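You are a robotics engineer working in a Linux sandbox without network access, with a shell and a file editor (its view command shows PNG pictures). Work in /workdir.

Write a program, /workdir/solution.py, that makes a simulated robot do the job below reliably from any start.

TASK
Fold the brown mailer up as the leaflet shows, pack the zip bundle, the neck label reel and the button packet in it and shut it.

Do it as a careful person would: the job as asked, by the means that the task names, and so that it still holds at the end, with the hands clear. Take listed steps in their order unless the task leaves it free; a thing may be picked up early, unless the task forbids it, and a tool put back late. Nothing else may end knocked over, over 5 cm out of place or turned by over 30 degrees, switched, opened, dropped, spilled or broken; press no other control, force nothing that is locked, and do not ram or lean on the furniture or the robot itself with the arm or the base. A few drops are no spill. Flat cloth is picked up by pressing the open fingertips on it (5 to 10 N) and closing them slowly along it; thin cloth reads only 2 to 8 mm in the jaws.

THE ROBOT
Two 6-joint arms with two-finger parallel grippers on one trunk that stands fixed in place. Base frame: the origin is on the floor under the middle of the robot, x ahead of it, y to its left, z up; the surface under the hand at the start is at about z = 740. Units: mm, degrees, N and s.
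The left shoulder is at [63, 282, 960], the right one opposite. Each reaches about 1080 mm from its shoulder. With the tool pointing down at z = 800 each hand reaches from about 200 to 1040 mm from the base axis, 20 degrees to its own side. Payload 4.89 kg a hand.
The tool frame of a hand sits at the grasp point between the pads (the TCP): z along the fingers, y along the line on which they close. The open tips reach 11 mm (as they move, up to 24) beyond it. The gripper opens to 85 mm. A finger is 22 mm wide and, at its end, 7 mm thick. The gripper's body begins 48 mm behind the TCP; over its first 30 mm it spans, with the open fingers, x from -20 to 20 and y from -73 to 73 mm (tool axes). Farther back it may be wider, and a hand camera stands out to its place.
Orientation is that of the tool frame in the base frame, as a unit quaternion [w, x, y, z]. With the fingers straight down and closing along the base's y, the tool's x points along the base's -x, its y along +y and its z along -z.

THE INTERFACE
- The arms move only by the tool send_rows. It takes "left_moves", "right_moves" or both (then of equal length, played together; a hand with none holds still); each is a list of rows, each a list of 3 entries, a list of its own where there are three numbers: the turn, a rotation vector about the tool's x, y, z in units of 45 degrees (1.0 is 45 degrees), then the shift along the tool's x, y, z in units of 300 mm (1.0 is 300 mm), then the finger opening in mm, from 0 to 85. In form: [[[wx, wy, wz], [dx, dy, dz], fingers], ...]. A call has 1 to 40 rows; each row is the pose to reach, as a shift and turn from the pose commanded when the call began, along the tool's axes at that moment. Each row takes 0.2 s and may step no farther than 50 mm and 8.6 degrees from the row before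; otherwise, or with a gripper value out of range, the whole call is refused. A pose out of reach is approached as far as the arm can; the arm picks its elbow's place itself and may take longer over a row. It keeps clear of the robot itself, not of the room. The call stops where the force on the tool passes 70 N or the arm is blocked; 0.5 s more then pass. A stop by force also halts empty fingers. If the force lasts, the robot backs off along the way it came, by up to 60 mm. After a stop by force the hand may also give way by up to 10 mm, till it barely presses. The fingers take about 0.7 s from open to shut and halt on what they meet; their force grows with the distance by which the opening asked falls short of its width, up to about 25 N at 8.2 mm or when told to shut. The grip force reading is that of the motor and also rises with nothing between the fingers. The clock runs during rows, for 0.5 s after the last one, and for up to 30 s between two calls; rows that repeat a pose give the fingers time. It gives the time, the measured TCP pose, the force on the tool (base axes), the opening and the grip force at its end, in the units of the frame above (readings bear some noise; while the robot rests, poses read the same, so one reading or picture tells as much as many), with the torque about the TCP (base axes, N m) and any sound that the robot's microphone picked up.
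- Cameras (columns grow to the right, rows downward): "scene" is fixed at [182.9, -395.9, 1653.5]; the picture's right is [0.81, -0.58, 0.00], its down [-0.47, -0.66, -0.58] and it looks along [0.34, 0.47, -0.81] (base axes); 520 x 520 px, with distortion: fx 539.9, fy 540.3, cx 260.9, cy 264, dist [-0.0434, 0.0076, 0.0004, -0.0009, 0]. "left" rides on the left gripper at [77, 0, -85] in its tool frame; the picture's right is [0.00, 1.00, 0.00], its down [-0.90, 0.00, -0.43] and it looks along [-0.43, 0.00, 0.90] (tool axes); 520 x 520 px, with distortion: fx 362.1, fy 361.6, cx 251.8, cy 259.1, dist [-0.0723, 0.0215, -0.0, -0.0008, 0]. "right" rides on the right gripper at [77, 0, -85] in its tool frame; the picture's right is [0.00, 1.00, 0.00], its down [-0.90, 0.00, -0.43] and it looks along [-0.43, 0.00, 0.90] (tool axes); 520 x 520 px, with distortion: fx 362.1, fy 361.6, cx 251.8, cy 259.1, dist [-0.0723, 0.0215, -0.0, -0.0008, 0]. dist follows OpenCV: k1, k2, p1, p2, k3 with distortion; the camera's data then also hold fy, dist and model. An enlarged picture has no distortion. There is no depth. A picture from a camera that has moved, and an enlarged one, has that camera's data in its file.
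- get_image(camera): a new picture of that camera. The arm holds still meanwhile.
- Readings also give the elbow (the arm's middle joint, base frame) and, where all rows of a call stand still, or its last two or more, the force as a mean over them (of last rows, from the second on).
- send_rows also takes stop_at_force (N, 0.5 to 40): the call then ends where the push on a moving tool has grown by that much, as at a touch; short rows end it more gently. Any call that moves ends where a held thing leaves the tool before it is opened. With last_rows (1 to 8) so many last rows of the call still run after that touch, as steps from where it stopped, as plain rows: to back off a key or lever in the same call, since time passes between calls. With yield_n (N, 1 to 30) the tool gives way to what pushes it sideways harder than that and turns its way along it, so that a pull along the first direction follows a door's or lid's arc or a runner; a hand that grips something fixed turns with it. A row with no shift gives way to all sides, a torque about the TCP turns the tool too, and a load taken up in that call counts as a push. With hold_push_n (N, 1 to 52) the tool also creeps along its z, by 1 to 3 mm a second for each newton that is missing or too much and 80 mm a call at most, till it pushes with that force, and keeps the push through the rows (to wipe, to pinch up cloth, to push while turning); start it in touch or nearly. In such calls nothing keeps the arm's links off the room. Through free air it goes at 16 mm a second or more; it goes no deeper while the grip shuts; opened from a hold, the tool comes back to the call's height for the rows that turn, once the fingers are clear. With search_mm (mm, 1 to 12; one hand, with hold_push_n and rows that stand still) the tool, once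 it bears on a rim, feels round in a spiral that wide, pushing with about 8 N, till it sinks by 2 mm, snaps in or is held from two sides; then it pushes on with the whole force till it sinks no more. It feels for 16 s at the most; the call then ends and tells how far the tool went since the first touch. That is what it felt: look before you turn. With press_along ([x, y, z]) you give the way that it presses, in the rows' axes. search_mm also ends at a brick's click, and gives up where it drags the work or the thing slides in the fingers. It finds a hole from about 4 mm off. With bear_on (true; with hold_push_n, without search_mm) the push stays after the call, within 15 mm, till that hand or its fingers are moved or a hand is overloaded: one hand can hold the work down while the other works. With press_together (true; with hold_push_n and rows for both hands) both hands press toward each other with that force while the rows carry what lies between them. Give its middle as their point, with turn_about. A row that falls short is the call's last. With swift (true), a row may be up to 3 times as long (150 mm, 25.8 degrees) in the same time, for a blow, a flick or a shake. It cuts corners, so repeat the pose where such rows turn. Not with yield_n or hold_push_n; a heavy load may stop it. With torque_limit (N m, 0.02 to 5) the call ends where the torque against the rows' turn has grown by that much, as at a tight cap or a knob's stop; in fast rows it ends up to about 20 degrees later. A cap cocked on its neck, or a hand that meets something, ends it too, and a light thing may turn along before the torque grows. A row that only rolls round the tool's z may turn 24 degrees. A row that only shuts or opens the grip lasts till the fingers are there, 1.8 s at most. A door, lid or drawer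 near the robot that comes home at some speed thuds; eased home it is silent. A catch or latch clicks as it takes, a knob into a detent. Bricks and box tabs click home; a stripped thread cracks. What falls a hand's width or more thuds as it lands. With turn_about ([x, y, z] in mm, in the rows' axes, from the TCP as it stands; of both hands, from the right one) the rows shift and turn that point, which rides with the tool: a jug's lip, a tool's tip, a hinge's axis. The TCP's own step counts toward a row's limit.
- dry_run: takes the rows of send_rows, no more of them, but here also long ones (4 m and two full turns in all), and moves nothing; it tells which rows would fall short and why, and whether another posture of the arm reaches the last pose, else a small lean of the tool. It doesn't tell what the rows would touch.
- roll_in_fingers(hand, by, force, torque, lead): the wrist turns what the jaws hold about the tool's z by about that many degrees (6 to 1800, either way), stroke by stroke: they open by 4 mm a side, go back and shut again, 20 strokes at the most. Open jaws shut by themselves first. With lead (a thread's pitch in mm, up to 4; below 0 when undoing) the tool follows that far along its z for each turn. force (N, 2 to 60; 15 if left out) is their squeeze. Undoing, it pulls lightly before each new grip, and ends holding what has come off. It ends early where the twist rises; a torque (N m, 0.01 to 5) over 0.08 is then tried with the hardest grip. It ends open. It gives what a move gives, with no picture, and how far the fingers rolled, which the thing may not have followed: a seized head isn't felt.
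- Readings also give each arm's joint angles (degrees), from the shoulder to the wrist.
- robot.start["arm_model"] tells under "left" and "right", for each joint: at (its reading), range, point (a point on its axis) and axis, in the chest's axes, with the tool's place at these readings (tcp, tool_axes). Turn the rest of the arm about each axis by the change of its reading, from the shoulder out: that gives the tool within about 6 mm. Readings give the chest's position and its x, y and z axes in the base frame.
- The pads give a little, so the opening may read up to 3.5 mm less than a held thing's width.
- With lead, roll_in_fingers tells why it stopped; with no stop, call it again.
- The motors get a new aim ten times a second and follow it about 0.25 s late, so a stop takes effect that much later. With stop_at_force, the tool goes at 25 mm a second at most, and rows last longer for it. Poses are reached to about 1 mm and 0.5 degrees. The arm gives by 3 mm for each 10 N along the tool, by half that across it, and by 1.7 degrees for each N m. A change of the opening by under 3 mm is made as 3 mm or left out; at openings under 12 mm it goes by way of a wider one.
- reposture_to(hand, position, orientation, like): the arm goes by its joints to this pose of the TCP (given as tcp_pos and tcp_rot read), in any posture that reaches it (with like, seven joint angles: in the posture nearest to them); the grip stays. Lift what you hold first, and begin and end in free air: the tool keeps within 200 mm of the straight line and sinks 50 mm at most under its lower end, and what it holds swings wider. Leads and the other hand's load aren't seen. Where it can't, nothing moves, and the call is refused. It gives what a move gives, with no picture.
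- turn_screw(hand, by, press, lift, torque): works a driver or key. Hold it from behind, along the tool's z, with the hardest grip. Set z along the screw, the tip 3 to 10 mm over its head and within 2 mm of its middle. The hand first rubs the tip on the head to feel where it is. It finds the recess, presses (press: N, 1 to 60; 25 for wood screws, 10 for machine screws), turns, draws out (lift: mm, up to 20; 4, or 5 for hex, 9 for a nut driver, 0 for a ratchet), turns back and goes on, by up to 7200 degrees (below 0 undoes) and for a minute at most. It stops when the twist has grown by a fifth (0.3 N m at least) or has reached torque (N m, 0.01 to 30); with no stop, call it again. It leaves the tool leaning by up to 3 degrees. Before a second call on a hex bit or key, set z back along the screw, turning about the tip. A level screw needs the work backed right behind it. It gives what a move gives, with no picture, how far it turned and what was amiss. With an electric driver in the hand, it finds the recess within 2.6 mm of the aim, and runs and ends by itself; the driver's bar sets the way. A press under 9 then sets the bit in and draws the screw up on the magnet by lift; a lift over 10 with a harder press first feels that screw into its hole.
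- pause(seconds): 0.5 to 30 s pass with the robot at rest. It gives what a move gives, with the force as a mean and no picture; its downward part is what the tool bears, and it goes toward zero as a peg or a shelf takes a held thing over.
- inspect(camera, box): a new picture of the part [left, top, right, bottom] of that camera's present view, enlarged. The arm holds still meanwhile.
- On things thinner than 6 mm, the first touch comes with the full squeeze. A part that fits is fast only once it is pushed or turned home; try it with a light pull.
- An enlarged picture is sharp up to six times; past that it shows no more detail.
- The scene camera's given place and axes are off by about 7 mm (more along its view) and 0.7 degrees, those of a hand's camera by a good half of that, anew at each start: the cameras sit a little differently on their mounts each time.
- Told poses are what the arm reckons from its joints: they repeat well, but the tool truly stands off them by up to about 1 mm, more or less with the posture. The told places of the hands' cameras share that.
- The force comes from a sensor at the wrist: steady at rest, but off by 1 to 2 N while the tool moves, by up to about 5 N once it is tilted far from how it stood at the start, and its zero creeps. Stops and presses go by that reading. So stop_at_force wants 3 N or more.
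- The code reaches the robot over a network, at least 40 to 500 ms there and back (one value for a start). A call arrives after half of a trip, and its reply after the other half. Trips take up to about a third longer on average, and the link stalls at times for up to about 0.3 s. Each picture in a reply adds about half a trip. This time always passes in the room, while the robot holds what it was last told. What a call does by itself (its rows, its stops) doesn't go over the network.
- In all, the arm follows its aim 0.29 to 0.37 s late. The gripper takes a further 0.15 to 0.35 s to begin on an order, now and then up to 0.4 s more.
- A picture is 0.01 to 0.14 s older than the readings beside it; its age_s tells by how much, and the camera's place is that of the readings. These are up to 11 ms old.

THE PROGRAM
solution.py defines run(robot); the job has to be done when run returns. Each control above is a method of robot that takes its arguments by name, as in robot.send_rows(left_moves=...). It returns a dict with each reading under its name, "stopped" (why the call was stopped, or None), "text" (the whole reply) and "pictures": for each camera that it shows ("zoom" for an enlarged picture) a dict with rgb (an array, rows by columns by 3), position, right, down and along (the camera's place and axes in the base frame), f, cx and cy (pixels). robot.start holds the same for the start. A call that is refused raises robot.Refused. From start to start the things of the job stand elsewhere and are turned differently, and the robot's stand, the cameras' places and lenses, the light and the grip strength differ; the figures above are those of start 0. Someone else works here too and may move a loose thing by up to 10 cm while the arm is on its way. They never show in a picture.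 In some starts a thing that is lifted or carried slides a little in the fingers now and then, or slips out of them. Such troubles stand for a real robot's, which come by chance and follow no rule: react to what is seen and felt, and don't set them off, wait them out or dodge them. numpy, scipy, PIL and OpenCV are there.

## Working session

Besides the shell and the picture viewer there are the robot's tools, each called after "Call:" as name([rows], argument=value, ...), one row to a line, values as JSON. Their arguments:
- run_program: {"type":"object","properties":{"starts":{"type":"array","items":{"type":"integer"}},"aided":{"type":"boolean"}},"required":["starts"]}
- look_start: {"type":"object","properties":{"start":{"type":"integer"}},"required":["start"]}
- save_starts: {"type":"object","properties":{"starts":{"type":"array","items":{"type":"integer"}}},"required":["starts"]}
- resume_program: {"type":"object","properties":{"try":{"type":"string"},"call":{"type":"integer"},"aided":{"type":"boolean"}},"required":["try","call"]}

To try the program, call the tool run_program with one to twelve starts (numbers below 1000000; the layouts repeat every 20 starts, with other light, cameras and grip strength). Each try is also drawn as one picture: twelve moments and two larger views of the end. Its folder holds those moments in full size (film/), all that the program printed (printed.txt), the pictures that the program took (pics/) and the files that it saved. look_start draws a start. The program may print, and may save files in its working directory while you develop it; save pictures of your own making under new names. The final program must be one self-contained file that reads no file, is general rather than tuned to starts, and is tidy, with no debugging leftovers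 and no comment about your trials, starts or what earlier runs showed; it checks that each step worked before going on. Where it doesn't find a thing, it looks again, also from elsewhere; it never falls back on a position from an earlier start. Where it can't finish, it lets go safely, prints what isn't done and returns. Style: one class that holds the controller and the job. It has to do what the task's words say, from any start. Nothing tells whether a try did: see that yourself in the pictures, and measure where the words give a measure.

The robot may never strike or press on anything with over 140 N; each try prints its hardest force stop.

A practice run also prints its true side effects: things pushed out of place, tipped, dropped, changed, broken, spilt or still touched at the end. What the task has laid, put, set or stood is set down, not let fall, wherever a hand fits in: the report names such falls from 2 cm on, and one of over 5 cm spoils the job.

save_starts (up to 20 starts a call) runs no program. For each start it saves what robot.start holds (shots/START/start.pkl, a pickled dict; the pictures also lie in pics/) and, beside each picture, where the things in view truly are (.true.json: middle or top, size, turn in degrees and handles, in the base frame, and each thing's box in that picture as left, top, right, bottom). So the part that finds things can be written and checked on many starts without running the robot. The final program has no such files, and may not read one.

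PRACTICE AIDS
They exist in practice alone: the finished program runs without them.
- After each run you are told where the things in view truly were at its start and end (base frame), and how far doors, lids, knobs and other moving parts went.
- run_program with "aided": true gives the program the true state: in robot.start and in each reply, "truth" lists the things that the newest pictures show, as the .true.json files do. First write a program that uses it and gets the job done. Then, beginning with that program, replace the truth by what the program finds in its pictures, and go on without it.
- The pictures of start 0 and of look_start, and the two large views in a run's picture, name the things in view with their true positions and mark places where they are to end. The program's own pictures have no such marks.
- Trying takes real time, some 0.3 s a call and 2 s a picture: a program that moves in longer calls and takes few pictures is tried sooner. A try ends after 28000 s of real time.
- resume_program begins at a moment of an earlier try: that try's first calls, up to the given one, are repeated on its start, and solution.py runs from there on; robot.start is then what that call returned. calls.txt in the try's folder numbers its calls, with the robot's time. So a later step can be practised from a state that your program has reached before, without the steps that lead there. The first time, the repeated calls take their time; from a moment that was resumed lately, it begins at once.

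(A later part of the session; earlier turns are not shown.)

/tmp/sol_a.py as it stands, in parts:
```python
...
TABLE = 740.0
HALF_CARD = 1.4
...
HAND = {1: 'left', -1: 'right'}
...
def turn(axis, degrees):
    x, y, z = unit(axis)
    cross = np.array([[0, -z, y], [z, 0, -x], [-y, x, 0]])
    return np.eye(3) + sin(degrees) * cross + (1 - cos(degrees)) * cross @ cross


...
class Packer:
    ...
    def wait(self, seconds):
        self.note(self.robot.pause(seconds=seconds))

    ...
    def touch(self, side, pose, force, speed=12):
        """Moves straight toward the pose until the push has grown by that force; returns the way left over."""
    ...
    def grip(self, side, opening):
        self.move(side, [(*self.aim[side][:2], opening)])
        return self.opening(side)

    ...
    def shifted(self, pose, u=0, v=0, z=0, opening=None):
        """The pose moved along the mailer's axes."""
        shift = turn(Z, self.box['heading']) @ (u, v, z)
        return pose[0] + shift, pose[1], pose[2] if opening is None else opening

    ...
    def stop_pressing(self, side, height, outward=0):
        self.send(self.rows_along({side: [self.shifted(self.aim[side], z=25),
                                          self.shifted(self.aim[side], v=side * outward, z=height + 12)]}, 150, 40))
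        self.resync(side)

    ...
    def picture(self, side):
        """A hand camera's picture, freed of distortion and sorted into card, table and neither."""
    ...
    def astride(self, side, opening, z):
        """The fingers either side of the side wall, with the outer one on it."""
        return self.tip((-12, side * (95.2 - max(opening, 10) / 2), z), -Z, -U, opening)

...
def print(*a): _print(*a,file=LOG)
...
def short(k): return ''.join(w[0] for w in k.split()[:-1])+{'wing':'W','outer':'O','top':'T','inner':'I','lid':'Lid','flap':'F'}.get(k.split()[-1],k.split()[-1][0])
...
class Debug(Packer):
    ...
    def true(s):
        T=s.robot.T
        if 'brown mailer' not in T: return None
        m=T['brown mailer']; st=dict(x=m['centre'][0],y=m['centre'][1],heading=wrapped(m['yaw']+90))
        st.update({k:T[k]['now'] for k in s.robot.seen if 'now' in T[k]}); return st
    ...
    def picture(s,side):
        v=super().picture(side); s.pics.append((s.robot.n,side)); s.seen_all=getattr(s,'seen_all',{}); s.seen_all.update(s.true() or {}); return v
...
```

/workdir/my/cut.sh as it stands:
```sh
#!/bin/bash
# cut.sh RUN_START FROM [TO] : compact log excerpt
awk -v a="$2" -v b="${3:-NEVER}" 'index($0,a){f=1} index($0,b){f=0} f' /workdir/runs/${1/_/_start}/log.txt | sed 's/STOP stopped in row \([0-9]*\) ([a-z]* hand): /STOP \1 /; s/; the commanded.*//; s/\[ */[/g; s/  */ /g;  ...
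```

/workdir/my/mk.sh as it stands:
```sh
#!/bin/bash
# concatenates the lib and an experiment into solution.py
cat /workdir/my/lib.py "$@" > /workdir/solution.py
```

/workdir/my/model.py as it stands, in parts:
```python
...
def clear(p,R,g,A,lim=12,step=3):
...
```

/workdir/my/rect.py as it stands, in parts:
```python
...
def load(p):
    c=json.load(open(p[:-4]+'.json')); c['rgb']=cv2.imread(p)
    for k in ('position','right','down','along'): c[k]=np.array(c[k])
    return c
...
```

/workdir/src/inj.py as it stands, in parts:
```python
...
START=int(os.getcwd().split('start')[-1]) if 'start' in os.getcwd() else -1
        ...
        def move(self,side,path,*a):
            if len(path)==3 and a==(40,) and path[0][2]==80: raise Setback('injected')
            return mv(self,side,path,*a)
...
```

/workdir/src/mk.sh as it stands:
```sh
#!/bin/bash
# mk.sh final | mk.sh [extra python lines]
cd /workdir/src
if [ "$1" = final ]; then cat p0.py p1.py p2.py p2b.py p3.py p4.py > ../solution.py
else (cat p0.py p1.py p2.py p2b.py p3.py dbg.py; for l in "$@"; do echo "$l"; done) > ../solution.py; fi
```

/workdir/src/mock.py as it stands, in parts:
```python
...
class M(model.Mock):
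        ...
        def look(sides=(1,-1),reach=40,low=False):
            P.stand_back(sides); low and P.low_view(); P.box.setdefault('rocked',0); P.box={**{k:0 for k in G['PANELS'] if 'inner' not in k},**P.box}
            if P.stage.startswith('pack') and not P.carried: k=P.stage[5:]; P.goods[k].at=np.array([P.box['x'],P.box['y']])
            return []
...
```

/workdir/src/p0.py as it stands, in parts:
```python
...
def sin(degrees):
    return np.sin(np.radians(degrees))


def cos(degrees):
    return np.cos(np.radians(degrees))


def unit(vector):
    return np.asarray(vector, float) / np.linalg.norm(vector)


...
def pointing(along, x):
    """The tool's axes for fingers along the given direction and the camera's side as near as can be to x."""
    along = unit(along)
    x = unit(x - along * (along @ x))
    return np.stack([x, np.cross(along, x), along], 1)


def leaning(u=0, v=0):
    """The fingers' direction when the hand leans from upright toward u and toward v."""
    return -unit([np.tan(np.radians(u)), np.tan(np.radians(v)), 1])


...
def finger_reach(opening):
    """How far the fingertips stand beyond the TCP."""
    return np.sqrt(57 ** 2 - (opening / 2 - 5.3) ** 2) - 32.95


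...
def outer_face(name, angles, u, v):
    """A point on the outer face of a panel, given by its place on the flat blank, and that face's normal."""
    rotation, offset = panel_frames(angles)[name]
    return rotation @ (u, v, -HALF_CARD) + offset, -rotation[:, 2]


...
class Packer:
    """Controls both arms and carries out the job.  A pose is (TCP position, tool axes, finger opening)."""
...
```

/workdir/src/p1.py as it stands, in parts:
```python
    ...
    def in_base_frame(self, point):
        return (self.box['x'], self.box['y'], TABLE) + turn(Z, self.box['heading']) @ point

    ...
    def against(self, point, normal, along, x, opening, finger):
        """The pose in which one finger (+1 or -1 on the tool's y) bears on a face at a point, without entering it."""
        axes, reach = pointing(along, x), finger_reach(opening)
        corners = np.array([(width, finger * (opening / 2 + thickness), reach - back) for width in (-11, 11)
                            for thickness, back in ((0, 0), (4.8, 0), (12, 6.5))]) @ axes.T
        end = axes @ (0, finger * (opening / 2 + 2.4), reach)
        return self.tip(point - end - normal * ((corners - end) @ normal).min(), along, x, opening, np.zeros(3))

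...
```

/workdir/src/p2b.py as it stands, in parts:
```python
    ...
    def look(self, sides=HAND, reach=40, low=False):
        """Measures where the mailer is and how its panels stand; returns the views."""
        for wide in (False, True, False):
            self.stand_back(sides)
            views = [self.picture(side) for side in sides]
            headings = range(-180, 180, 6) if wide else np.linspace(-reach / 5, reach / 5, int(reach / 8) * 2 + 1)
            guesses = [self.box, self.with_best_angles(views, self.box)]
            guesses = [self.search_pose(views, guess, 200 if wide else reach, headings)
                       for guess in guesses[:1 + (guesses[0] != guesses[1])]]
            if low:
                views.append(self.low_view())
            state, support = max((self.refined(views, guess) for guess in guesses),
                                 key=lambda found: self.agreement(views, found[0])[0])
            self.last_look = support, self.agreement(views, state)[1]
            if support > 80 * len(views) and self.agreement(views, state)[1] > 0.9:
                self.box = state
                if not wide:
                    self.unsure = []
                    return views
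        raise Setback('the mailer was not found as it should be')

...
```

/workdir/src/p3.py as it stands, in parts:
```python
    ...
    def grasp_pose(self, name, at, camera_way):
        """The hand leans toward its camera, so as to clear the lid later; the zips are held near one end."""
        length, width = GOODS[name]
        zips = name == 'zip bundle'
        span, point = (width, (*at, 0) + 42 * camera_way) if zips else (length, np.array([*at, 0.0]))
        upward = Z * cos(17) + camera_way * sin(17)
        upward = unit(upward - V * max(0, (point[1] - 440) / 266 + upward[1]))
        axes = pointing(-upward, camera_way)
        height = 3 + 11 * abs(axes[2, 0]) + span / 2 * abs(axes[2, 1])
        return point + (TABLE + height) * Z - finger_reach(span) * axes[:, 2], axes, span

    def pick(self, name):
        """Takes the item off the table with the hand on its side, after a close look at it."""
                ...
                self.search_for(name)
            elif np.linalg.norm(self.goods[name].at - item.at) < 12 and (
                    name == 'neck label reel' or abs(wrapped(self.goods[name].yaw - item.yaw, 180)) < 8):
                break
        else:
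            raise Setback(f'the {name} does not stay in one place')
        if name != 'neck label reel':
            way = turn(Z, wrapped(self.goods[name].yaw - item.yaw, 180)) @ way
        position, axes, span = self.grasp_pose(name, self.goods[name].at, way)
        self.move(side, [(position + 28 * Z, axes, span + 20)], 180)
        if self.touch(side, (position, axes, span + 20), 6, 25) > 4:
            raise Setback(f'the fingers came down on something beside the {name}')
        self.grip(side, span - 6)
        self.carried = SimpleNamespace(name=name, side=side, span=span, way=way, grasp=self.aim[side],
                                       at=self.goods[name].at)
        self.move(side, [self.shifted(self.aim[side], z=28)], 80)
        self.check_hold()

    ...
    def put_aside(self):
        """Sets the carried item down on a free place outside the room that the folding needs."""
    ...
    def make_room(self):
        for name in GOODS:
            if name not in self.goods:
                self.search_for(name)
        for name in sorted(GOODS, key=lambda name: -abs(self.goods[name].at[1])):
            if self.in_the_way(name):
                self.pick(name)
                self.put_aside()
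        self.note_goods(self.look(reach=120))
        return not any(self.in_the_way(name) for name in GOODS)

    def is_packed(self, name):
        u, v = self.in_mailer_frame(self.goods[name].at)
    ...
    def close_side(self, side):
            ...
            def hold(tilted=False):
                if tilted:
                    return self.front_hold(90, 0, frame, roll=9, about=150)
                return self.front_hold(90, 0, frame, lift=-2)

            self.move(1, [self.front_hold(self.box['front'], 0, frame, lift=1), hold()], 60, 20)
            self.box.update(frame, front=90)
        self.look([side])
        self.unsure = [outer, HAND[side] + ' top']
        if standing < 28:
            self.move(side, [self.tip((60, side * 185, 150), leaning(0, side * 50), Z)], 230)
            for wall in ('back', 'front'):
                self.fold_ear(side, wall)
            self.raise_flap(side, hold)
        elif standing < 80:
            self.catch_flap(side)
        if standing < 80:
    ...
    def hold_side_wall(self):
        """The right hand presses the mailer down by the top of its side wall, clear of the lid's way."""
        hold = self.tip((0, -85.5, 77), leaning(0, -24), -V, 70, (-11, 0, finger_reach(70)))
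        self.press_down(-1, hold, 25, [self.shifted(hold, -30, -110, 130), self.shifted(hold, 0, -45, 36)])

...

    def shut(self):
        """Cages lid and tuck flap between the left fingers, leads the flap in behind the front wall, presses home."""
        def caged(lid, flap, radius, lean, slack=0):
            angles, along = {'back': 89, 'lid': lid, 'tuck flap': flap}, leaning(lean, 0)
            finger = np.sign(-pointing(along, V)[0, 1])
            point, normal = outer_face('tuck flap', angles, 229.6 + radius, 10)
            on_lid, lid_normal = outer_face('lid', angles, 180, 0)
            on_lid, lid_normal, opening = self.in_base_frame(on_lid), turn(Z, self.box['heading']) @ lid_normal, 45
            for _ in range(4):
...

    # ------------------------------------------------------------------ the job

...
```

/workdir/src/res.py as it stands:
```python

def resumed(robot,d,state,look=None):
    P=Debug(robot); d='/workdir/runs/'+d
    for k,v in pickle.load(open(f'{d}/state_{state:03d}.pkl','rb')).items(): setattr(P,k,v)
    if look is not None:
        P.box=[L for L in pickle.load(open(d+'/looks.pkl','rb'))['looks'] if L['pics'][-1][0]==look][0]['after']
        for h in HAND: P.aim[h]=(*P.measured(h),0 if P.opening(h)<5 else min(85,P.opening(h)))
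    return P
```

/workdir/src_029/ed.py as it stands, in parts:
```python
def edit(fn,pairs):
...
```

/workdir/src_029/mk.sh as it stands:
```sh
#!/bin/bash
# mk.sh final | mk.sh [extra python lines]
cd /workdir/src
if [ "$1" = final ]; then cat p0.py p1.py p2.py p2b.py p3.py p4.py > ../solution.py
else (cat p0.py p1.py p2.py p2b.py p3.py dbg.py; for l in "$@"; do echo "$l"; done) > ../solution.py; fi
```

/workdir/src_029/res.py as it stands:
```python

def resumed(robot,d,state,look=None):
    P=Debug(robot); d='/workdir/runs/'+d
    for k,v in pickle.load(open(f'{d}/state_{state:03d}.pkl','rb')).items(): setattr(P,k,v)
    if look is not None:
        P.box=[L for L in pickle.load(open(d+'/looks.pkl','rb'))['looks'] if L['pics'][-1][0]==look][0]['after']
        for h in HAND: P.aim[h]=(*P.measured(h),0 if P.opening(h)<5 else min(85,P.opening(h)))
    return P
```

```bash
cd /workdir; for s in 40 45; do echo "--- $s"; my/cut.sh 031_$s "== shut" "RESULT shut" | sed 's/ [lr][fb]e=[0-9]*//g; s/ [lr][OTI]=[0-9]*//g' | cut -c1-200; done
```

```text
--- 40
== shut t=654 call 291 edge 348.0
 #292 press_down:271 |r p[-0 -102 98] e[-0.3 0.3 0.3] F[-0 -0 -0] o70.4 c[-0.2 0 ] z1 h-0 f=90 b=90 tF=64 lW=92 rW=90
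 #293 press_down:272 |r p[-0 -101 88] e[-0.2 0.6 11.6] F[0 -1 1] o70.4 c[-0.2 0 ] z1 h-0 f=90 b=90 tF=64 lW=92 rW=90 STOP touch
 #294 press_down:274 |r p[1 -102 86] e[0.9 0.3 -1.3] F[-3 1 26] o73.0 c[0.8 0 ] z2 h-0 f=90 b=90 tF=64 lW=92 rW=90
 #295 shut:1150 |l p[53 10 221] e[-0.2 -0.2 1.2] F[1 -0 -0] o42.2 c[0.8 0 ] z2 h-0 f=90 b=90 tF=64 lW=92 rW=90
 #296 shut:1151 |l p[35 10 179] e[-1.2 0.1 2.1] F[-1 1 3] o47.4 c[0.8 0 ] z2 h-0 f=90 b=90 Lid=5 tF=108 lW=92 rW=90
 #297 shut:1156 |l p[25 10 175] e[-0.5 -0.2 1.8] F[1 0 1] o40.3 c[0.8 0 ] z2 h-0 f=90 b=91 Lid=8 tF=111 lW=92 rW=90
 #298 shut:1156 |l p[15 10 170] e[0.2 0.3 3.3] F[1 -1 5] o40.3 c[0.8 0 ] z1 h-0 f=90 b=91 Lid=15 tF=112 lW=92 rW=90
 #299 shut:1156 |l p[2 10 161] e[0.1 -0.2 3.5] F[2 -1 5] o40.6 c[0.8 0 ] z1 h-0 b=91 Lid=25 tF=112 lW=92 rW=90
 #300 shut:1156 |l p[-8 10 153] e[-0.9 0.1 3.2] F[-1 -1 6] o40.3 c[0.8 0 ] z1 h-0 b=91 Lid=33 tF=112 lW=92 rW=90
 #301 shut:1156 |l p[-16 10 144] e[-1 0.1 3.4] F[-1 -1 5] o40.6 c[0.8 0 ] z1 h-0 f=90 Lid=40 tF=113 lW=92 rW=90
 #302 shut:1156 |l p[-18 10 134] e[-0.9 -0.2 3.5] F[-1 -1 5] o44.8 c[0.8 0 ] z1 h-0 f=90 Lid=46 tF=113 lW=92 rW=90
 #303 shut:1156 |l p[-20 10 123] e[-1 -0.3 1.6] F[-1 -2 2] o56.3 c[0.8 0 ] z1 h-0 f=90 Lid=49 tF=108 lW=92 rW=90
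 #304 shut:1156 |l p[-21 10 120] e[0.9 0 2.3] F[3 -2 4] o48.3 c[0.8 0 ] z1 h-0 f=90 Lid=56 tF=114 lW=92 rW=90
 #305 shut:1156 |l p[-23 10 117] e[1.3 0.2 2 ] F[4 -1 2] o47.4 c[0.8 0 ] z1 h-0 f=90 Lid=60 tF=113 lW=92 rW=90
 #306 shut:1157 |l p[-47 10 108] e[0.3 -0.3 1.2] F[3 0 2] o76.2 c[0.8 0 ] z1 h-0 f=90 Lid=67 tF=67 lW=92 rW=90
 #307 shut:1160 |l p[-75 10 94] e[-0.4 -0.2 1.7] F[2 -1 2] o80.6 c[0.8 0 ] z1 h-0 f=90 Lid=84 tF=63 lW=92 rW=90
 #308 shut:1161 |l p[-72 10 87] e[2.6 -0 11.3] F[0 -1 3] o81.6 c[0.8 0 ] z1 h-0 f=91 Lid=87 tF=45 lW=92 rW=90 STOP touch
 #310 shut:1163 |l p[-74 10 156] e[0.9 -0 -1.4] F[1 -1 -1] o80.3 c[0.8 0 ] z2 h-0 f=91 b=91 Lid=53 tF=54 lW=92 rW=90
 #311 stop_pressing:279 |r p[-0 -137 135] e[-1 5.1 -13.2] F[-0 -0 -1] o69.4 c[0.8 0 ] z1 h-0 f=91 Lid=53 tF=54 lW=92 rW=90 STOP 3 the held thing left the tool
 #312 stand_back:297 |l p[12 141 321] e[-3.4 1.1 1 ] F[-0 -1 0] o85.1 |r p[14 -140 320] e[-0.2 -0.3 -0.2] F[-0 1 0] o85.1 c[0.8 0 ] z1 h-0 Lid=53 tF=54 lW=92 rW=90
 #315 low_view:527 |l p[15 176 177] e[-0.2 -0.7 -0.6] F[1 -0 0] o85.1 c[0.8 0 ] z1 h-0 f=91 b=91 Lid=53 tF=54 lW=92 rW=90
 #317 low_view:529 |l p[15 140 319] e[-0 -0.3 -0.9] F[1 -0 0] o85.1 c[0.8 0 ] z1 h-0 Lid=53 tF=54 lW=92 rW=90
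LOOK #317 shut [494.3 0.4 0.3] f=91 b=91 Lid=53 tF=54 lW=89 rW=88 (492 0.99) ERR [-0.7 -0.6 0.3] lT+5
--- 45
== shut t=609 call 290 edge 400.0
 #291 press_down:271 |r p[-1 -102 98] e[-0.7 -0.1 0.3] F[0 1 1] o69.9 c[-0.4 -0.8] z1 h0 f=90 b=90 tF=64 lW=90 rW=90
 #292 press_down:272 |r p[-0 -102 88] e[-0.4 0 12.1] F[-0 0 2] o69.9 c[-0.4 -0.8] z1 h0 f=90 b=90 tF=64 lW=90 rW=90 STOP touch
 #293 press_down:274 |r p[1 -102 87] e[0.6 0.3 -1 ] F[-4 -0 25] o72.4 c[-0.4 -0.8] z1 h0 f=90 b=90 tF=64 lW=90 rW=90
 #294 shut:1150 |l p[53 10 220] e[-0.5 -0.3 0.3] F[0 -0 0] o42.8 c[-0.4 -0.8] z2 h0 f=90 b=90 tF=64 lW=90 rW=90
 #295 shut:1151 |l p[36 10 178] e[-0.4 0.1 1.4] F[-0 1 3] o47.7 c[-0.4 -0.8] z1 h0 f=90 b=90 Lid=5 tF=110 lW=90 rW=90
 #296 shut:1156 |l p[26 10 174] e[0.1 -0.1 0.9] F[0 -0 3] o39.5 c[-0.4 -0.8] z1 h0 f=90 b=91 Lid=9 tF=113 lW=90 rW=90
 #297 shut:1156 |l p[14 10 169] e[0.2 -0.3 2.3] F[1 1 5] o40.5 c[-0.4 -0.8] z1 h0 f=90 b=91 Lid=15 tF=114 lW=90 rW=90
 #298 shut:1156 |l p[2 10 160] e[0.1 -0.2 2.4] F[0 1 6] o40.9 c[-0.4 -0.8] z1 h0 b=91 Lid=24 tF=114 lW=90 rW=90
 #299 shut:1156 |l p[-7 10 153] e[0.3 -0.3 3.2] F[-0 1 6] o40.9 c[-0.4 -0.8] z1 h0 b=91 Lid=31 tF=114 lW=90 rW=90
 #300 shut:1156 |l p[-16 10 142] e[-0.6 -0.4 2.3] F[-2 1 7] o40.9 c[-0.4 -0.8] z1 h0 f=90 Lid=40 tF=116 lW=90 rW=90
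 #301 shut:1156 |l p[-18 9 133] e[-0.2 -0.8 3 ] F[-3 1 7] o44.8 c[-0.4 -0.8] z1 h0 f=90 Lid=45 tF=116 lW=90 rW=90
 #302 shut:1156 |l p[-19 9 123] e[-0.6 -0.6 1.9] F[-3 1 6] o47.7 c[-0.4 -0.8] z1 h0 f=90 Lid=52 tF=117 lW=90 rW=90
 #303 shut:1156 |l p[-22 10 120] e[-0.3 -0.4 2.8] F[-1 -1 6] o47.7 c[-0.4 -0.8] z1 h0 f=90 Lid=56 tF=115 lW=90 rW=90
 #304 shut:1156 |l p[-24 9 117] e[0.9 -0.6 2.4] F[1 -1 5] o48.1 c[-0.4 -0.8] z1 h0 f=90 Lid=59 tF=113 lW=90 rW=90
 #305 shut:1157 |l p[-46 9 108] e[0.9 -0.5 1.2] F[3 0 2] o75.6 c[-0.4 -0.8] z1 h0 f=89 Lid=67 tF=106 lW=90 rW=90
 #306 shut:1160 |l p[-75 10 93] e[0.2 -0.4 0.7] F[1 -0 2] o80.8 c[-0.4 -0.8] z1 h0 f=89 Lid=84 tF=95 lW=90 rW=90
 #307 shut:1161 |l p[-72 10 80] e[2.8 -0.5 4.4] F[2 2 10] o82.5 c[-0.4 -0.8] z1 h0 f=89 Lid=92 tF=88 rW=90
 #309 shut:1163 |l p[-75 9 145] e[-0 -0.7 -0.2] F[-1 0 -0] o80.4 c[-0.4 -0.8] z1 h0 f=89 b=91 Lid=91 tF=88 rW=90
 #310 stop_pressing:279 |r p[-1 -137 136] e[-1.7 4.2 -13.1] F[-0 1 -0] o69.9 c[-0.4 -0.8] z1 h0 f=89 Lid=91 tF=88 rW=90 STOP 3 the held thing left the tool
 #311 stand_back:297 |l p[14 140 320] e[-0.6 -0.2 0 ] F[-0 0 -0] o85.1 |r p[16 -140 320] e[0 0.1 0 ] F[0 0 0] o84.7 c[-0.4 -0.8] z1 h0 Lid=91 lW=90 rW=90
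 #314 low_view:527 |l p[15 176 178] e[-0.5 -0.7 -0.1] F[-1 1 1] o85.1 c[-0.4 -0.8] z1 h0 f=89 b=91 Lid=91 tF=88 lW=90
 #316 low_view:529 |l p[13 140 320] e[-1.2 -0.2 -0.2] F[-0 0 -0] o85.1 c[-0.4 -0.8] z1 h0 Lid=91 lW=90 rW=90
LOOK #316 shut [519.5 -0 -0.3] f=90 b=91 Lid=87 tF=90 lW=89 rW=89 (458 0.99) ERR [0.5 1 -0.3] Lid-5
```

```bash
cd /workdir
cat > /tmp/a.py <<'E'
import sys; sys.path.insert(0,'/workdir/my'); import model,numpy as np
np.set_printoptions(suppress=True,precision=1,linewidth=200)
src=open('/workdir/src/p0.py').read()+open('/workdir/src/p1.py').read()
exec(src)
P=Packer.__new__(Packer); P.box=dict(x=0,y=0,heading=0)
op=44
def caged(lid, flap, lean, slack=0):
    angles, along = {'back': 89, 'lid': lid, 'tuck flap': flap}, leaning(lean, 0)
    finger = np.sign(-pointing(along, V)[0, 1])
    on_lid, n = outer_face('lid', angles, 180, 0); on_lid=P.in_base_frame(on_lid); radius=35
    for _ in range(2):
        pose=P.against(*outer_face('tuck flap', angles, 229.6+radius, 10), along, V, op, finger)
        other=pose[0]+pose[1]@(0,-finger*op/2,finger_reach(op))
        radius+=((other-on_lid)@n-slack)/sin(flap)
    tip=outer_face('tuck flap',angles,295.6,0)[0]
    f=pose[0]+pose[1]@(0,finger*op/2,finger_reach(op))
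    c=model.clear(pose[0]-[0,0,740],pose[1],op,dict(front=90,back=89,lid=lid,tuck=flap,lo=90,ro=90,lt=90,rt=90,lwing=90,rwing=90,lfe=90,rfe=90,lbe=90,rbe=90),lim=9)
    print((lid,flap,lean,slack),'r %.0f'%radius,'tcp',pose[0]-[0,0,740],'flapfinger',f-[0,0,740],'tip',tip[[0,2]],model.fmt(c))
def on_lid(lid, radius, lean=0):
    along = leaning(lean, 0)
    pose=P.against(*outer_face('lid', {'back': 89, 'lid': lid}, 125 + radius, 10), along, V, op, np.sign(pointing(along, V)[0, 1]))
    c=model.clear(pose[0]-[0,0,740],pose[1],op,dict(front=90,back=89,lid=lid,tuck=90+(90-lid)*0.65,lo=90,ro=90,lt=90,rt=90,lwing=90,rwing=90,lfe=90,rfe=90,lbe=90,rbe=90),lim=9)
    print('on',lid,radius,pose[0]-[0,0,740],model.fmt(c))
for s in ((0,55,10,12),(3,70,10,8),(5,85,10,6),(6,100,10,5),(7,112,10,4),(12,114,8,3),(20,114,5,3),(30,114,0,2),(38,115,-5,1),(46,116,-10),(52,116,-10),(58,116,-10),(63,113,-10),(67,110,-10),(72,104,-10),(77,99,-8),(35,55,-18,12),(38,70,-18,8),(40,85,-18,6),(41,100,-18,5),(42,112,-18,4)): caged(*s)
for s in ((80,63),(84,72),(87,88)): on_lid(*s)
q=[model.AM['left']['at'][j] for j in model.J]
for az in (-40,-10,20,50):
  for d in (290,305,320,335):
    for ln in (17,):
        w=np.array([63+d*cos(az),282+d*sin(az),0]); up=Z*cos(ln)-U*sin(ln); p=w-242*up; p[2]=767
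        R=pointing(-up,-U); q,e=model.ik('left',p,R,q); print(az,d,q[2].round(),end=' | ')
  print()
E
python3 /tmp/a.py
```

```text
(0, 55, 10, 12) r 41 tcp [ 52.9  10.  220.2] flapfinger [ 27.5  10.  202.8] tip [  4.5 216.9] tuck:0pad-
(3, 70, 10, 8) r 39 tcp [ 42.9  10.  207.6] flapfinger [ 17.5  10.  190.2] tip [-10.7 198.7] tuck:0pad-
(5, 85, 10, 6) r 38 tcp [ 37.8  10.  196.2] flapfinger [ 12.4  10.  178.8] tip [-18.  179.3] lid:6pad+ tuck:-0pad-
(6, 100, 10, 5) r 39 tcp [ 36.   10.  185.9] flapfinger [ 10.6  10.  168.5] tip [-18.  160.9] lid:5pad+ tuck:-0pad-
(7, 112, 10, 4) r 41 tcp [ 34.4  10.  176.6] flapfinger [  9.   10.  159.2] tip [-14.6 146.7] lid:4pad+ tuck:0pad-
(12, 114, 8, 3) r 42 tcp [ 26.4  10.  171.5] flapfinger [  1.6  10.  153.2] tip [-19.6 138.4] lid:3pad+ tuck:-0pad-
(20, 114, 5, 3) r 40 tcp [ 15.8  10.  165.6] flapfinger [ -8.  10. 146.] tip [-28.  127.3] lid:3pad+ tuck:-0pad-
(30, 114, 0, 2) r 39 tcp [  2.7  10.  156.1] flapfinger [-19.3  10.  134.5] tip [-36.3 112. ] lid:2pad+ tuck:-0pad-
(38, 115, -5, 1) r 39 tcp [ -6.7  10.  146.5] flapfinger [-26.7  10.  123.1] tip [-39.9  98.3] lid:1pad+ tuck:0pad-
(46, 116, -10, 0) r 39 tcp [-14.5  10.  136.1] flapfinger [-32.4  10.  111. ] tip [-41.5  84.4] lid:-0pad+ tuck:-0pad-
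(52, 116, -10, 0) r 36 tcp [-17.3  10.  129.8] flapfinger [-35.2  10.  104.7] tip [-42.3  74.2] lid:0pad+ tuck:0pad-
(58, 116, -10, 0) r 32 tcp [-19.7  10.  123.7] flapfinger [-37.7  10.   98.6] tip [-41.9  64. ] lid:0pad+ tuck:-0pad-
(63, 113, -10, 0) r 28 tcp [-23.   10.  119.5] flapfinger [-40.9  10.   94.4] tip [-44.3  55.9] lid:0pad+ tuck:-0pad-
(67, 110, -10, 0) r 25 tcp [-25.5  10.  115.9] flapfinger [-43.4  10.   90.9] tip [-46.3  49.2] lid:0pad+ tuck:-0pad-
(72, 104, -10, 0) r 21 tcp [-28.9  10.  111.5] flapfinger [-46.8  10.   86.4] tip [-50.8  40.8] lid:0pad+ tuck:-0pad-
(77, 99, -8, 0) r 16 tcp [-30.2  10.  107.2] flapfinger [-49.   10.   82.8] tip [-53.4  32.1] front:8pad- lid:0pad+ tuck:-0pad-
(35, 55, -18, 12) r 40 tcp [-26.3  10.  190. ] flapfinger [-40.5  10.  162.7] tip [-69.2 161.7] tuck:-0pad-
(38, 70, -18, 8) r 37 tcp [-27.2  10.  174.5] flapfinger [-41.4  10.  147.2] tip [-71.2 138. ] lid:8pad+ tuck:-0pad-
(40, 85, -18, 6) r 36 tcp [-25.2  10.  163.2] flapfinger [-39.5  10.  135.9] tip [-66.1 117.9] lid:6pad+ tuck:-0pad-
(41, 100, -18, 5) r 37 tcp [-21.1  10.  154.1] flapfinger [-35.4  10.  126.9] tip [-55.5 102.9] lid:5pad+ tuck:0pad-
(42, 112, -18, 4) r 39 tcp [-17.3  10.  146. ] flapfinger [-31.6  10.  118.7] tip [-44.6  93.2] lid:4pad+ tuck:0pad-
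on 80 63 [-30.6  10.  107.8] lid:-0pad+ tuck:3pad-
on 84 72 [-40.4  10.  104.4] lid:-0pad+
on 87 88 [-56.8  10.  101.6] lid:0pad+
-40 290 141.0 | -40 305 139.0 | -40 320 136.0 | -40 335 134.0 | 
-10 290 149.0 | -10 305 147.0 | -10 320 144.0 | -10 335 142.0 | 
20 290 160.0 | 20 305 157.0 | 20 320 155.0 | 20 335 153.0 | 
50 290 172.0 | 50 305 170.0 | 50 320 167.0 | 50 335 165.0 | 
```

```bash
cd /workdir; cat > /tmp/a.py <<'E'
import sys; sys.path.insert(0,'/workdir/my'); import model,numpy as np
np.set_printoptions(suppress=True,precision=1,linewidth=200)
exec(open('/workdir/src/p0.py').read())
for h in ('left','right'):
    print(model.AM[h]['point'][:2],model.AM[h]['axis'][:2])
for h,s in (('left',1),('right',-1)):
  q0=[model.AM[h]['at'][j] for j in model.J]; c=model.AM[h]['point'][0]
  for az in (-40,-10,20,50):
    for d in (270,290,310,330):
      out=[]
      for way in (-U,-V*s,unit((-1,s,0))):
        w=np.array([c[0]+d*cos(az),c[1]+s*d*sin(az),0]); up=Z*cos(17)+way*sin(17); p=w-242*up; p[2]=767
        q,e=model.ik(h,p,pointing(-up,way),q0); out.append(int(q[2].round()))
      print(az,d,out,end=' | ')
    print()
E
python3 /tmp/a.py; python3 - <<'E'
import pickle,json,glob,numpy as np
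for s in range(20):
    try: st=pickle.load(open(f'/workdir/shots/{s}/start.pkl','rb'))
    except Exception as e: print(s,'-'); continue
    T={t['name']:t for c in ('left','right','scene') for t in json.load(open(f'/workdir/shots/{s}/pics/000_{c}.true.json'))['things']}
    print(s,st['chest position'],[(k[:3],[round(x) for x in T[k]['centre'][:2]],round(T[k]['yaw'])) for k in ('zip bundle','neck label reel','button packet') if k in T])
E
```

```text
[[60.0, 420.0, 0.0], [75.2, 282.8, 0.0]] [[0.0, 0.0, -1.0], [-0.11, 0.9939, 0.0]]
[[60.0, -420.0, 0.0], [44.8, -282.8, 0.0]] [[0.0, 0.0, 1.0], [-0.11, 0.9939, 0.0]]
-40 270 [161, 161, 161] | -40 290 [158, 157, 158] | -40 310 [154, 154, 154] | -40 330 [151, 151, 151] | 
-10 270 [161, 161, 161] | -10 290 [158, 158, 158] | -10 310 [154, 155, 155] | -10 330 [151, 151, 151] | 
20 270 [161, 161, 161] | 20 290 [158, 158, 158] | 20 310 [155, 155, 154] | 20 330 [151, 151, 151] | 
50 270 [161, 161, 160] | 50 290 [158, 158, 157] | 50 310 [155, 154, 154] | 50 330 [151, 151, 151] | 
-40 270 [161, 161, 161] | -40 290 [158, 157, 158] | -40 310 [154, 154, 154] | -40 330 [151, 151, 151] | 
-10 270 [161, 161, 161] | -10 290 [158, 158, 158] | -10 310 [154, 155, 155] | -10 330 [151, 151, 151] | 
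20 270 [161, 161, 161] | 20 290 [158, 158, 158] | 20 310 [155, 155, 154] | 20 330 [151, 151, 151] | 
50 270 [161, 161, 160] | 50 290 [158, 158, 157] | 50 310 [155, 154, 154] | 50 330 [151, 151, 151] | 
0 [-0.1, -0.0, 959.9] [('zip', [602, 371], -114), ('nec', [576, -383], 61), ('but', [453, -226], 0)]
1 [-0.1, 0.0, 960.1] [('zip', [428, 399], 126), ('nec', [400, -248], -98), ('but', [542, -274], 82)]
2 [-0.2, 0.0, 960.0] [('zip', [563, 473], -61), ('nec', [551, -208], -70), ('but', [657, -311], -179)]
3 [-0.0, -0.1, 960.0] [('zip', [717, 322], -153), ('nec', [536, -264], -2), ('but', [698, -345], 25)]
4 [0.0, 0.2, 960.0] [('zip', [428, 469], 140), ('nec', [634, -311], -9), ('but', [392, -299], -48)]
5 [0.2, -0.1, 960.0] [('zip', [540, 438], 164), ('nec', [591, -331], 176), ('but', [637, -247], 100)]
6 [-0.0, -0.1, 960.1] [('zip', [480, 335], -152), ('nec', [658, -230], -2), ('but', [653, -349], -161)]
7 [-0.1, 0.0, 960.0] [('zip', [545, 291], 82), ('nec', [494, -296], -2), ('but', [773, -183], 158)]
8 [-0.2, -0.1, 960.1] [('zip', [529, 411], -176), ('but', [694, -198], 103)]
9 [-0.1, 0.1, 960.1] [('zip', [644, 397], 139), ('nec', [669, -229], 96), ('but', [698, -305], 173)]
10 [-0.1, -0.1, 960.0] [('zip', [620, 359], -164), ('nec', [513, -110], 9), ('but', [673, -204], 68)]
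11 [-0.0, -0.1, 960.1] [('zip', [701, 404], -130), ('nec', [500, -201], 53), ('but', [667, -169], -62)]
12 [0.1, -0.1, 960.1] [('zip', [762, 503], -101), ('nec', [680, -332], 172), ('but', [582, -301], 5)]
13 [-0.0, 0.0, 960.2] [('zip', [778, 429], 173), ('nec', [860, -168], -48), ('but', [653, -291], -141)]
14 [-0.1, -0.1, 960.0] [('zip', [585, 490], -133), ('nec', [462, -208], 50), ('but', [675, -11], -162)]
15 [0.0, -0.0, 960.1] [('zip', [566, 340], 125), ('nec', [599, -314], -107), ('but', [458, -221], 102)]
16 [-0.0, -0.2, 960.0] [('zip', [618, 430], -19), ('nec', [422, -244], 61), ('but', [508, -197], -57)]
17 [-0.1, -0.1, 960.0] [('zip', [661, 381], -2), ('nec', [567, -352], 167), ('but', [585, -277], -10)]
18 [-0.0, 0.1, 959.9] [('zip', [565, 458], 71), ('nec', [811, -285], 8), ('but', [483, -156], -80)]
19 [0.1, 0.2, 959.7] [('zip', [456, 462], 104), ('nec', [556, -275], -155), ('but', [674, -262], -112)]
```

```bash
cd /workdir/src; cp -r /workdir/src /workdir/src_031; cat ed.py; cat > /tmp/e.py <<'E'
import sys; sys.path.insert(0,'/workdir/src')
from ed import edit
edit('p3.py',[
(("    def shut(self):","    # ------------------------------------------------------------------ the job"),
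'''    def open_lid(self):
        """Lifts a lid that has sprung back half way by its tuck flap, so that the flap can be led in anew."""
        along = leaning(0, 60)
        axes, start = pointing(along, V), self.box['lid']

        def under(lid, slack=0):
            point, normal = outer_face('tuck flap', {**self.box, 'lid': lid}, 280, 78)
            depth = 2 * HALF_CARD + 11 * abs(axes[:, 0] @ normal) + 12 * abs(axes[:, 1] @ normal) + slack
            return self.tip(point - normal * depth + along * 24, along, V)

        self.hold_side_wall()
        self.unsure = ['lid', 'tuck flap']
        first = under(start, 7)
        self.move(1, [self.shifted(first, v=90, z=110), self.shifted(first, v=60), first], 200)
        self.move(1, [under(lid) for lid in np.linspace(start, -20, 7)], 80)
        self.wait(3)
        self.move(1, [under(lid, 7) for lid in (0, 20, 40)] + [self.shifted(under(40, 7), v=70)], 80)
        self.stop_pressing(-1, 50, 40)
        self.box['lid'] = 20
        self.look()

    def shut(self):
        """Cages lid and tuck flap between the left fingers, leads the flap in behind the front wall, presses home."""
        opening = 44

        def caged(lid, flap, lean, slack=0):
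            angles, along = {'back': 89, 'lid': lid, 'tuck flap': flap}, leaning(lean, 0)
            finger = np.sign(-pointing(along, V)[0, 1])
            position, axes, _ = self.against(*outer_face('tuck flap', angles, 265, 10), along, V, opening, finger)
            other = position + axes @ (0, -finger * opening / 2, finger_reach(opening))
            point, normal = outer_face('lid', angles, 180, 0)
            gap = (other - self.in_base_frame(point)) @ turn(Z, self.box['heading']) @ normal - slack
            return self.against(*outer_face('tuck flap', angles, 265 + gap / sin(flap), 10), along, V, opening, finger)

        def on_lid(lid, radius):
            point, normal = outer_face('lid', {'back': 89, 'lid': lid}, 125 + radius, 10)
            return self.against(point, normal, -Z, V, opening, np.sign(pointing(-Z, V)[0, 1]))

        tucked = self.box['lid'] > 55 and self.box['tuck flap'] > 80
        if self.box['lid'] > 38 and not tucked:
            self.open_lid()
        self.hold_side_wall()
        self.unsure = ['lid', 'tuck flap']
        if tucked:
            self.move(1, [self.shifted(on_lid(80, 72), z=height) for height in (110, 40)], 200)
        else:
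            start = max(self.box['lid'], 0)
            lean = max(10 - 0.8 * start, -20)
            first = caged(start, min(self.box['tuck flap'] - 8, 55), lean, 12)
            self.move(1, [self.shifted(first, v=60, z=70), self.shifted(first, z=35), first], 200)
            self.move(1, [caged(start + lid, flap, lean, slack)
                          for lid, flap, slack in ((3, 70, 8), (5, 85, 6), (6, 100, 5), (7, 112, 4))], 40)
            steps = ((12, 114, 8, 3), (20, 114, 5, 3), (30, 114, 0, 2), (38, 115, -5, 1), (46, 116, -10),
                     (52, 116, -10), (58, 116, -10), (63, 113, -10), (67, 110, -10), (72, 104, -10), (77, 99, -8))
            for step in steps:
                if step[0] > start + 7:
                    self.move(1, [caged(*step)], 50)
        self.move(1, [on_lid(80, 63), on_lid(84, 72), on_lid(87, 88)], 40)
        self.touch(1, on_lid(98, 88), 15, 10)
        self.wait(3)
        self.move(1, [self.shifted(self.aim[1], z=70)], 50)
        self.stop_pressing(-1, 50, 40)
        self.box.update({'lid': 90, 'tuck flap': 90})
        self.look(low=True)
        return self.box['lid'] > 83 and self.box['tuck flap'] > 80

'''),
('''        """The hand leans toward its camera, so as to clear the lid later; the zips are held near one end."""
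''','''        """The hand leans toward its camera, so as to clear the lid later; the zips are held near one end.

        It leans less where the forearm would come near the room's wall, or where the elbow cannot fold so far.
        """
'''),
('''        axes = pointing(-upward, camera_way)
        height = 3 + 11 * abs(axes[2, 0]) + span / 2 * abs(axes[2, 1])
        return point + (TABLE + height) * Z - finger_reach(span) * axes[:, 2], axes, span
''','''        wrist = point + 266 * upward * (1, 1, 0) - (60, np.copysign(420, point[1]), 0)
        too_near = max(0, 300 - np.linalg.norm(wrist))
        axes = pointing(-upward - unit(wrist) * too_near / 266, camera_way)
        height = 3 + 11 * abs(axes[2, 0]) + span / 2 * abs(axes[2, 1])
        return point + (TABLE + height) * Z - finger_reach(span) * axes[:, 2], axes, span, too_near > 15
'''),
("        position, axes, span = self.grasp_pose(","        position, axes, span, cramped = self.grasp_pose("),
("                                       at=self.goods[name].at)","                                       at=self.goods[name].at, cramped=cramped)"),
('''        self.pick(name)
        held, side = self.carried, self.carried.side
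''','''        self.pick(name)
        if self.carried.cramped:
            self.put_aside()
            self.pick(name)
        held, side = self.carried, self.carried.side
'''),
])
E
python3 /tmp/e.py; ./mk.sh; python3 mock.py 1 350; python3 mock.py 4 300
```

```text
def edit(fn,pairs):
    s=open('/workdir/src/'+fn).read()
    for a,b in pairs:
        if isinstance(a,tuple):
            i=s.index(a[0]); j=s.index(a[1],i); s=s[:i]+b+s[j:]
        else:
            assert s.count(a)==1,(a,s.count(a))
            s=s.replace(a,b)
    open('/workdir/src/'+fn,'w').write(s)
The mailer is packed and shut.
raise_front           gap      28.7 call 34 lknu--grip raise_front:814
close_side 1          sing      0.3 call 85 right raise_flap:983
close_side -1         gap      26.0 call 141 lplug-grip close_side:1061
time 633 calls 272
The mailer is packed and shut.
make_room             lim       7.8 call 14 right j2 pick:657
raise_front           chest    17.5 call 34 right raise_front:814
raise_front           beam      6.1 call 34 right raise_front:814
raise_front           gap      28.7 call 34 lknu--grip raise_front:814
close_side 1          lim       9.2 call 76 left j2 fold_ear:956
close_side 1          sing      0.3 call 85 right raise_flap:983
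close_side -1         lim       9.9 call 125 right j2 fold_ear:956
close_side -1         gap      26.0 call 141 lplug-grip close_side:1061
pack zip bundle       lim       7.8 call 163 left j2 pick:657
time 640 calls 281
```

```bash
cd /workdir/src; cat t3.py off.py; time python3 t3.py 031_41 -s "close_side 1" 2>&1 | cut -c1-220
```

```text
# replays the logged looks offline: t3.py RUNDIR... [-s stage] [-i]
import sys,pickle,time; from off import *
args=sys.argv[1:]; stage=args[args.index('-s')+1] if '-s' in args else ''; dirs=[a for a in args if a[0].isdigit()]
def short(k): return ''.join(w[0] for w in k.split()[:-1])+{'wing':'W','outer':'O','top':'T','inner':'I','lid':'Lid','flap':'F'}.get(k.split()[-1],k.split()[-1][0])
ims=[]
for d in dirs:
    d='/workdir/runs/'+d.replace('_','_start'); D=pickle.load(open(d+'/looks.pkl','rb')); files=[f for f in sorted(glob.glob(d+'/pics/*_left.png')+glob.glob(d+'/pics/*_right.png')) if '/000_' not in f]
    calls=[int(l.split()[0]) for l in open(d+'/calls.txt') if 'get_image' in l]; FN=dict(zip(calls[::-1],files[::-1]))
    for L in D['looks']:
        if not L['stage'].startswith(stage): continue
        P=new(); P.table_tint=D['tint']; P.mounting=D['mounting']; P.edge=D['edge']; P.box=dict(L['before']); P.stand_back=lambda s:None
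        F={}
        for n,h in L['pics']: F.setdefault(h,FN[n])
        V_={}
        def pic(h):
            P.robot.f=F[h]; v=Packer.picture(P,h); v.f=F[h]; V_[h]=v; return v
        P.picture=pic; t=L['true']; t0=time.time(); err=''
        P.unsure=L['unsure']+(['rocked'] if L['unsure']==['back'] else []); P.low_view=lambda:(F.update({1:FN[L['pics'][2][0]]}),pic(1))[1]
        if L['stage']=='lift_back' and 'rocked' not in P.box: P.box.update(back=0,rocked=30)
        try: P.look(L['sides'],L['reach'],L.get('low',False))
        except Setback as e: err='FAILED'
        print(d[-6:],L['pics'][0][0],L['stage'][:14],len(L['sides']),'(%d %.2f)'%P.last_look[:2],err,np.array([P.box[k]-t.get(k,np.nan) for k in ('x','y','heading')]).round(1),' '.join(f'{short(k)}{P.box[k]-t[k]:+.0f}' for k in PANELS if k in t and k in P.box and abs(P.box[k]-t[k])>2.5),*[f'{short(k)}={P.box[k]:.0f}' for k in L['unsure']+['rocked'] if k in P.box])
        ims+=[overlay(P,v,P.box)[60:420,80:440] for v in V_.values()]
if '-i' in args: grid(ims,4)
# offline helpers
import json,cv2,numpy as np,glob,os
src=''.join(open('/workdir/src/'+f).read() for f in ('p0.py','p1.py','p2.py','p2b.py','p3.py'))
G={}; exec(src,G); globals().update({k:v for k,v in G.items() if not k.startswith('__')})
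np.set_printoptions(suppress=True,precision=2,linewidth=200)
class Stub:
    def get_image(s,camera):
        c=json.load(open(s.f[:-4]+'.json')); c['rgb']=cv2.imread(s.f)[:,:,::-1]; return {'pictures':{camera:c}}
def new():
    P=Packer.__new__(Packer); P.robot=Stub(); P.table_tint={}; P.mounting={}; return P
def view(P,f):
    P.robot.f=f; v=P.picture(1 if 'left' in os.path.basename(f) else -1); v.f=f; return v
def rgb(v):
    c=json.load(open(v.f[:-4]+'.json')); im=cv2.undistort(cv2.imread(v.f),v.lens,np.array(c['dist'],float)); return np.clip(im*(225/np.percentile(im,98)),0,255).astype(np.uint8)
def overlay(P,v,st,k=1):
    im=cv2.resize(rgb(v),None,fx=k,fy=k,interpolation=cv2.INTER_CUBIC); cam=P.camera(v,st)
    for n,(R,t) in placed_panels(st).items():
        px=P.project(cam,np.array([(a,b,1.4) for a,b in PANELS[n][3]])@R.T+t)
        cv2.polylines(im,[np.int32(np.clip((px+.5)*k-.5,-3000,3000)*8)],True,(255,60,0),1,cv2.LINE_AA,3)
    return im
def grid(ims,cols,k=1,fn='/workdir/my/m.png'):
    ims=list(ims)
    while len(ims)%cols: ims.append(np.zeros_like(ims[0]))
    im=np.vstack([np.hstack(ims[i:i+cols]) for i in range(0,len(ims),cols)])
    cv2.imwrite(fn,cv2.resize(im,None,fx=k,fy=k,interpolation=cv2.INTER_AREA))
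tart41 83 close_side 1 1 (176 0.99)  [ 0.3  0.6 -0.5] 
tart41 115 close_side 1 2 (337 0.97)  [-0.4  1.5 -0.5] Lid+8 tF+5 lfe+6 lbe+6 lW-10 lT-10 rW+9 lO=49 lT=40
tart41 121 close_side 1 1 (120 0.96)  [33.7  7.6 20. ] b+3 Lid+13 tF+6 lbe+6 lW-6 rbe+6 rW+18
tart41 130 close_side 1 2 (311 0.97)  [-0.6  0.1 -0.6] lfe+6 lbe+5 lW-23 lT-9 rfe+7
tart41 136 close_side 1 1 (130 0.99)  [ 0.4 -0.8 -0.1] f+19 lbe+5 rfe+4
tart41 162 close_side 1 2 (400 0.99)  [ 0.1  0.6 -0.2] lfe+6 lbe+6 lT+42 lO=50 lT=89
tart41 168 close_side 1 1 (161 0.99)  [ 0.7  0.5 -0.4] lbe+6
tart41 193 close_side 1 2 (403 0.99)  [ 0.1  0.5 -0.6] lfe+6 lbe+6 lT+41 lO=50 lT=89
tart41 199 close_side 1 1 (168 0.99)  [ 0.  -0.4 -0.2] lbe+6
tart41 225 close_side 1 2 (262 0.97)  [-0.5  0.4 -0.1] Lid+7 tF+10 lfe+6 lbe+6 lW-8 lT+41 rW+11 lO=50 lT=89
real	0m8.182s
user	0m8.334s
sys	0m0.108s
```

```bash
cd /workdir/src; cat > /tmp/e.py <<'E'
import sys; sys.path.insert(0,'/workdir/src')
from ed import edit
edit('p2b.py',[
('''        for wide in (False, True, False):
''','''        for wide in (False, len(sides) > 1, False):
'''),
])
edit('p3.py',[("self.unsure = [outer, HAND[side] + ' top']","self.unsure = [outer, HAND[side] + ' top'] + ['back'] * (side > 0)")])
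edit('t3.py',[("        if L['stage']=='lift_back'","        if L['stage']=='close_side 1' and len(P.unsure)==2: P.unsure.append('back')\n        if L['stage']=='lift_back'")])
E
python3 /tmp/e.py; python3 t3.py 031_41 031_40 031_45 031_49 -s "close_side 1" -i 2>&1 | cut -c1-220
```

```text
tart41 83 close_side 1 1 (176 0.99)  [ 0.3  0.6 -0.5] 
tart41 115 close_side 1 2 (442 0.99)  [-0.5  1.2 -0.5] lfe+6 lbe+6 lT-9 lO=49 lT=40
tart41 121 close_side 1 1 (47 0.76) FAILED [1. 1. 0.] Lid+9 tF+5 lbe+6 lW-10 rW+9
tart41 130 close_side 1 2 (311 0.97)  [-0.6  0.1 -0.6] lfe+6 lbe+5 lW-23 lT-9 rfe+7
tart41 136 close_side 1 1 (130 0.99)  [ 0.4 -0.8 -0.1] f+19 lbe+5 rfe+4
tart41 162 close_side 1 2 (451 0.99)  [ 0.4  0.8 -0.3] lfe+6 lbe+6 lO=50 lT=48
tart41 168 close_side 1 1 (161 0.99)  [ 0.7  0.5 -0.4] lbe+6
tart41 193 close_side 1 2 (447 0.99)  [ 0.3  0.7 -0.7] lfe+6 lbe+6 lT+3 lO=50 lT=52
tart41 199 close_side 1 1 (168 0.99)  [ 0.  -0.4 -0.2] lbe+6
tart41 225 close_side 1 2 (447 0.99)  [-0.4  0.4 -0.1] lfe+6 lbe+6 lT+3 lO=50 lT=51
tart40 83 close_side 1 1 (172 0.99)  [-0.1 -1.  -0.1] 
tart40 129 close_side 1 2 (354 0.98)  [-0.5 -0.7 -0.2] lT+5 lO=89 lT=94
tart45 83 close_side 1 1 (177 0.99)  [0.9 0.9 0. ] 
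tart45 129 close_side 1 2 (362 0.98)  [ 0.9 -0.5 -0.4] lT+3 lO=88 lT=90
tart49 83 close_side 1 1 (180 0.99)  [-0.   1.4 -0. ] rT+3
tart49 130 close_side 1 2 (356 0.98)  [-0.1  0.6 -0.4] lT+10 lO=89 lT=90
```

```bash
cd /workdir/src; ls ../runs/031_start41 ../runs/031_start40 | grep state | tr '\n' ' '; cat > /tmp/x.py <<'E'
def fine(P,tag):
    P.picture(1); T=P.robot.T; print(tag,*[f"{short(k)}={T[k]['now']:.1f}" for k in ('front','back','left outer','left top','left inner','left front ear','left back ear','lid','tuck flap') if k in T])
def run(robot):
  try:
    if START==41:
        P=resumed(robot,'031_start41',82,136); P.aim[1]=(*P.aim[1][:2],0); fine(P,'start')
        z0=P.aim[1]
        for dz in (2,4,6,8,10):
            P.move(1,[P.shifted(z0,z=-dz)]*2,20); fine(P,f'down {dz}')
        P.move(1,[z0],20); fine(P,'back')
        P.grip(1,26); fine(P,'open')
        P.move(1, [P.astride(1, 10, z)[:2] + (26,) for z in (8, 92)], 100); P.grip(1,0); P.move(1, [P.astride(1, 0, 82)], 60)
        for force in (15,20,25,30,35):
            P.touch(1, P.shifted(P.astride(1, 0, 60), v=-1), force); fine(P,f'press {force}')
    else:
        late=robot.start['time']>680
        P=resumed(robot,'031_start40',291,317 if late else None); P.stage='shut'
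        print('RESULT',P.shut())
  except Exception: print(traceback.format_exc()); _print('CRASH')
E
./mk.sh "$(cat inj.py)" "$(cat res.py)" "$(cat /tmp/x.py)"; sed -n '150p;291p;317p' ../runs/031_start41/calls.txt ../runs/031_start40/calls.txt;  sed -n '291p;317p' ../runs/031_start40/calls.txt
```

```text
state_006.pkl state_029.pkl state_051.pkl state_067.pkl state_078.pkl state_130.pkl state_184.pkl state_203.pkl state_222.pkl state_241.pkl state_260.pkl state_276.pkl state_291.pkl state_006.pkl state_029.pkl state_051.pkl state_067.pkl state_078.pkl 150 371.3 s send_rows
64 156.7 s send_rows
90 238.5 s send_rows
291 654.6 s get_image
317 703.9 s send_rows
```

```bash
cd /workdir/src; sed -i 's/,82,136)/,78,136)/; s/317 if late/316 if late/' /tmp/x.py; ./mk.sh "$(cat inj.py)" "$(cat res.py)" "$(cat /tmp/x.py)"; python3 -c "
import pickle
for d in ('40','41'): print([L['pics'][-1][0] for L in pickle.load(open(f'/workdir/runs/031_start{d}/looks.pkl','rb'))['looks']])"
```

```text
[29, 38, 51, 67, 78, 83, 130, 135, 184, 193, 203, 212, 222, 231, 241, 246, 260, 276, 291, 316, 336, 356, 377, 397]
[29, 38, 51, 67, 78, 83, 116, 125, 131, 136, 163, 168, 194, 199, 226]
```

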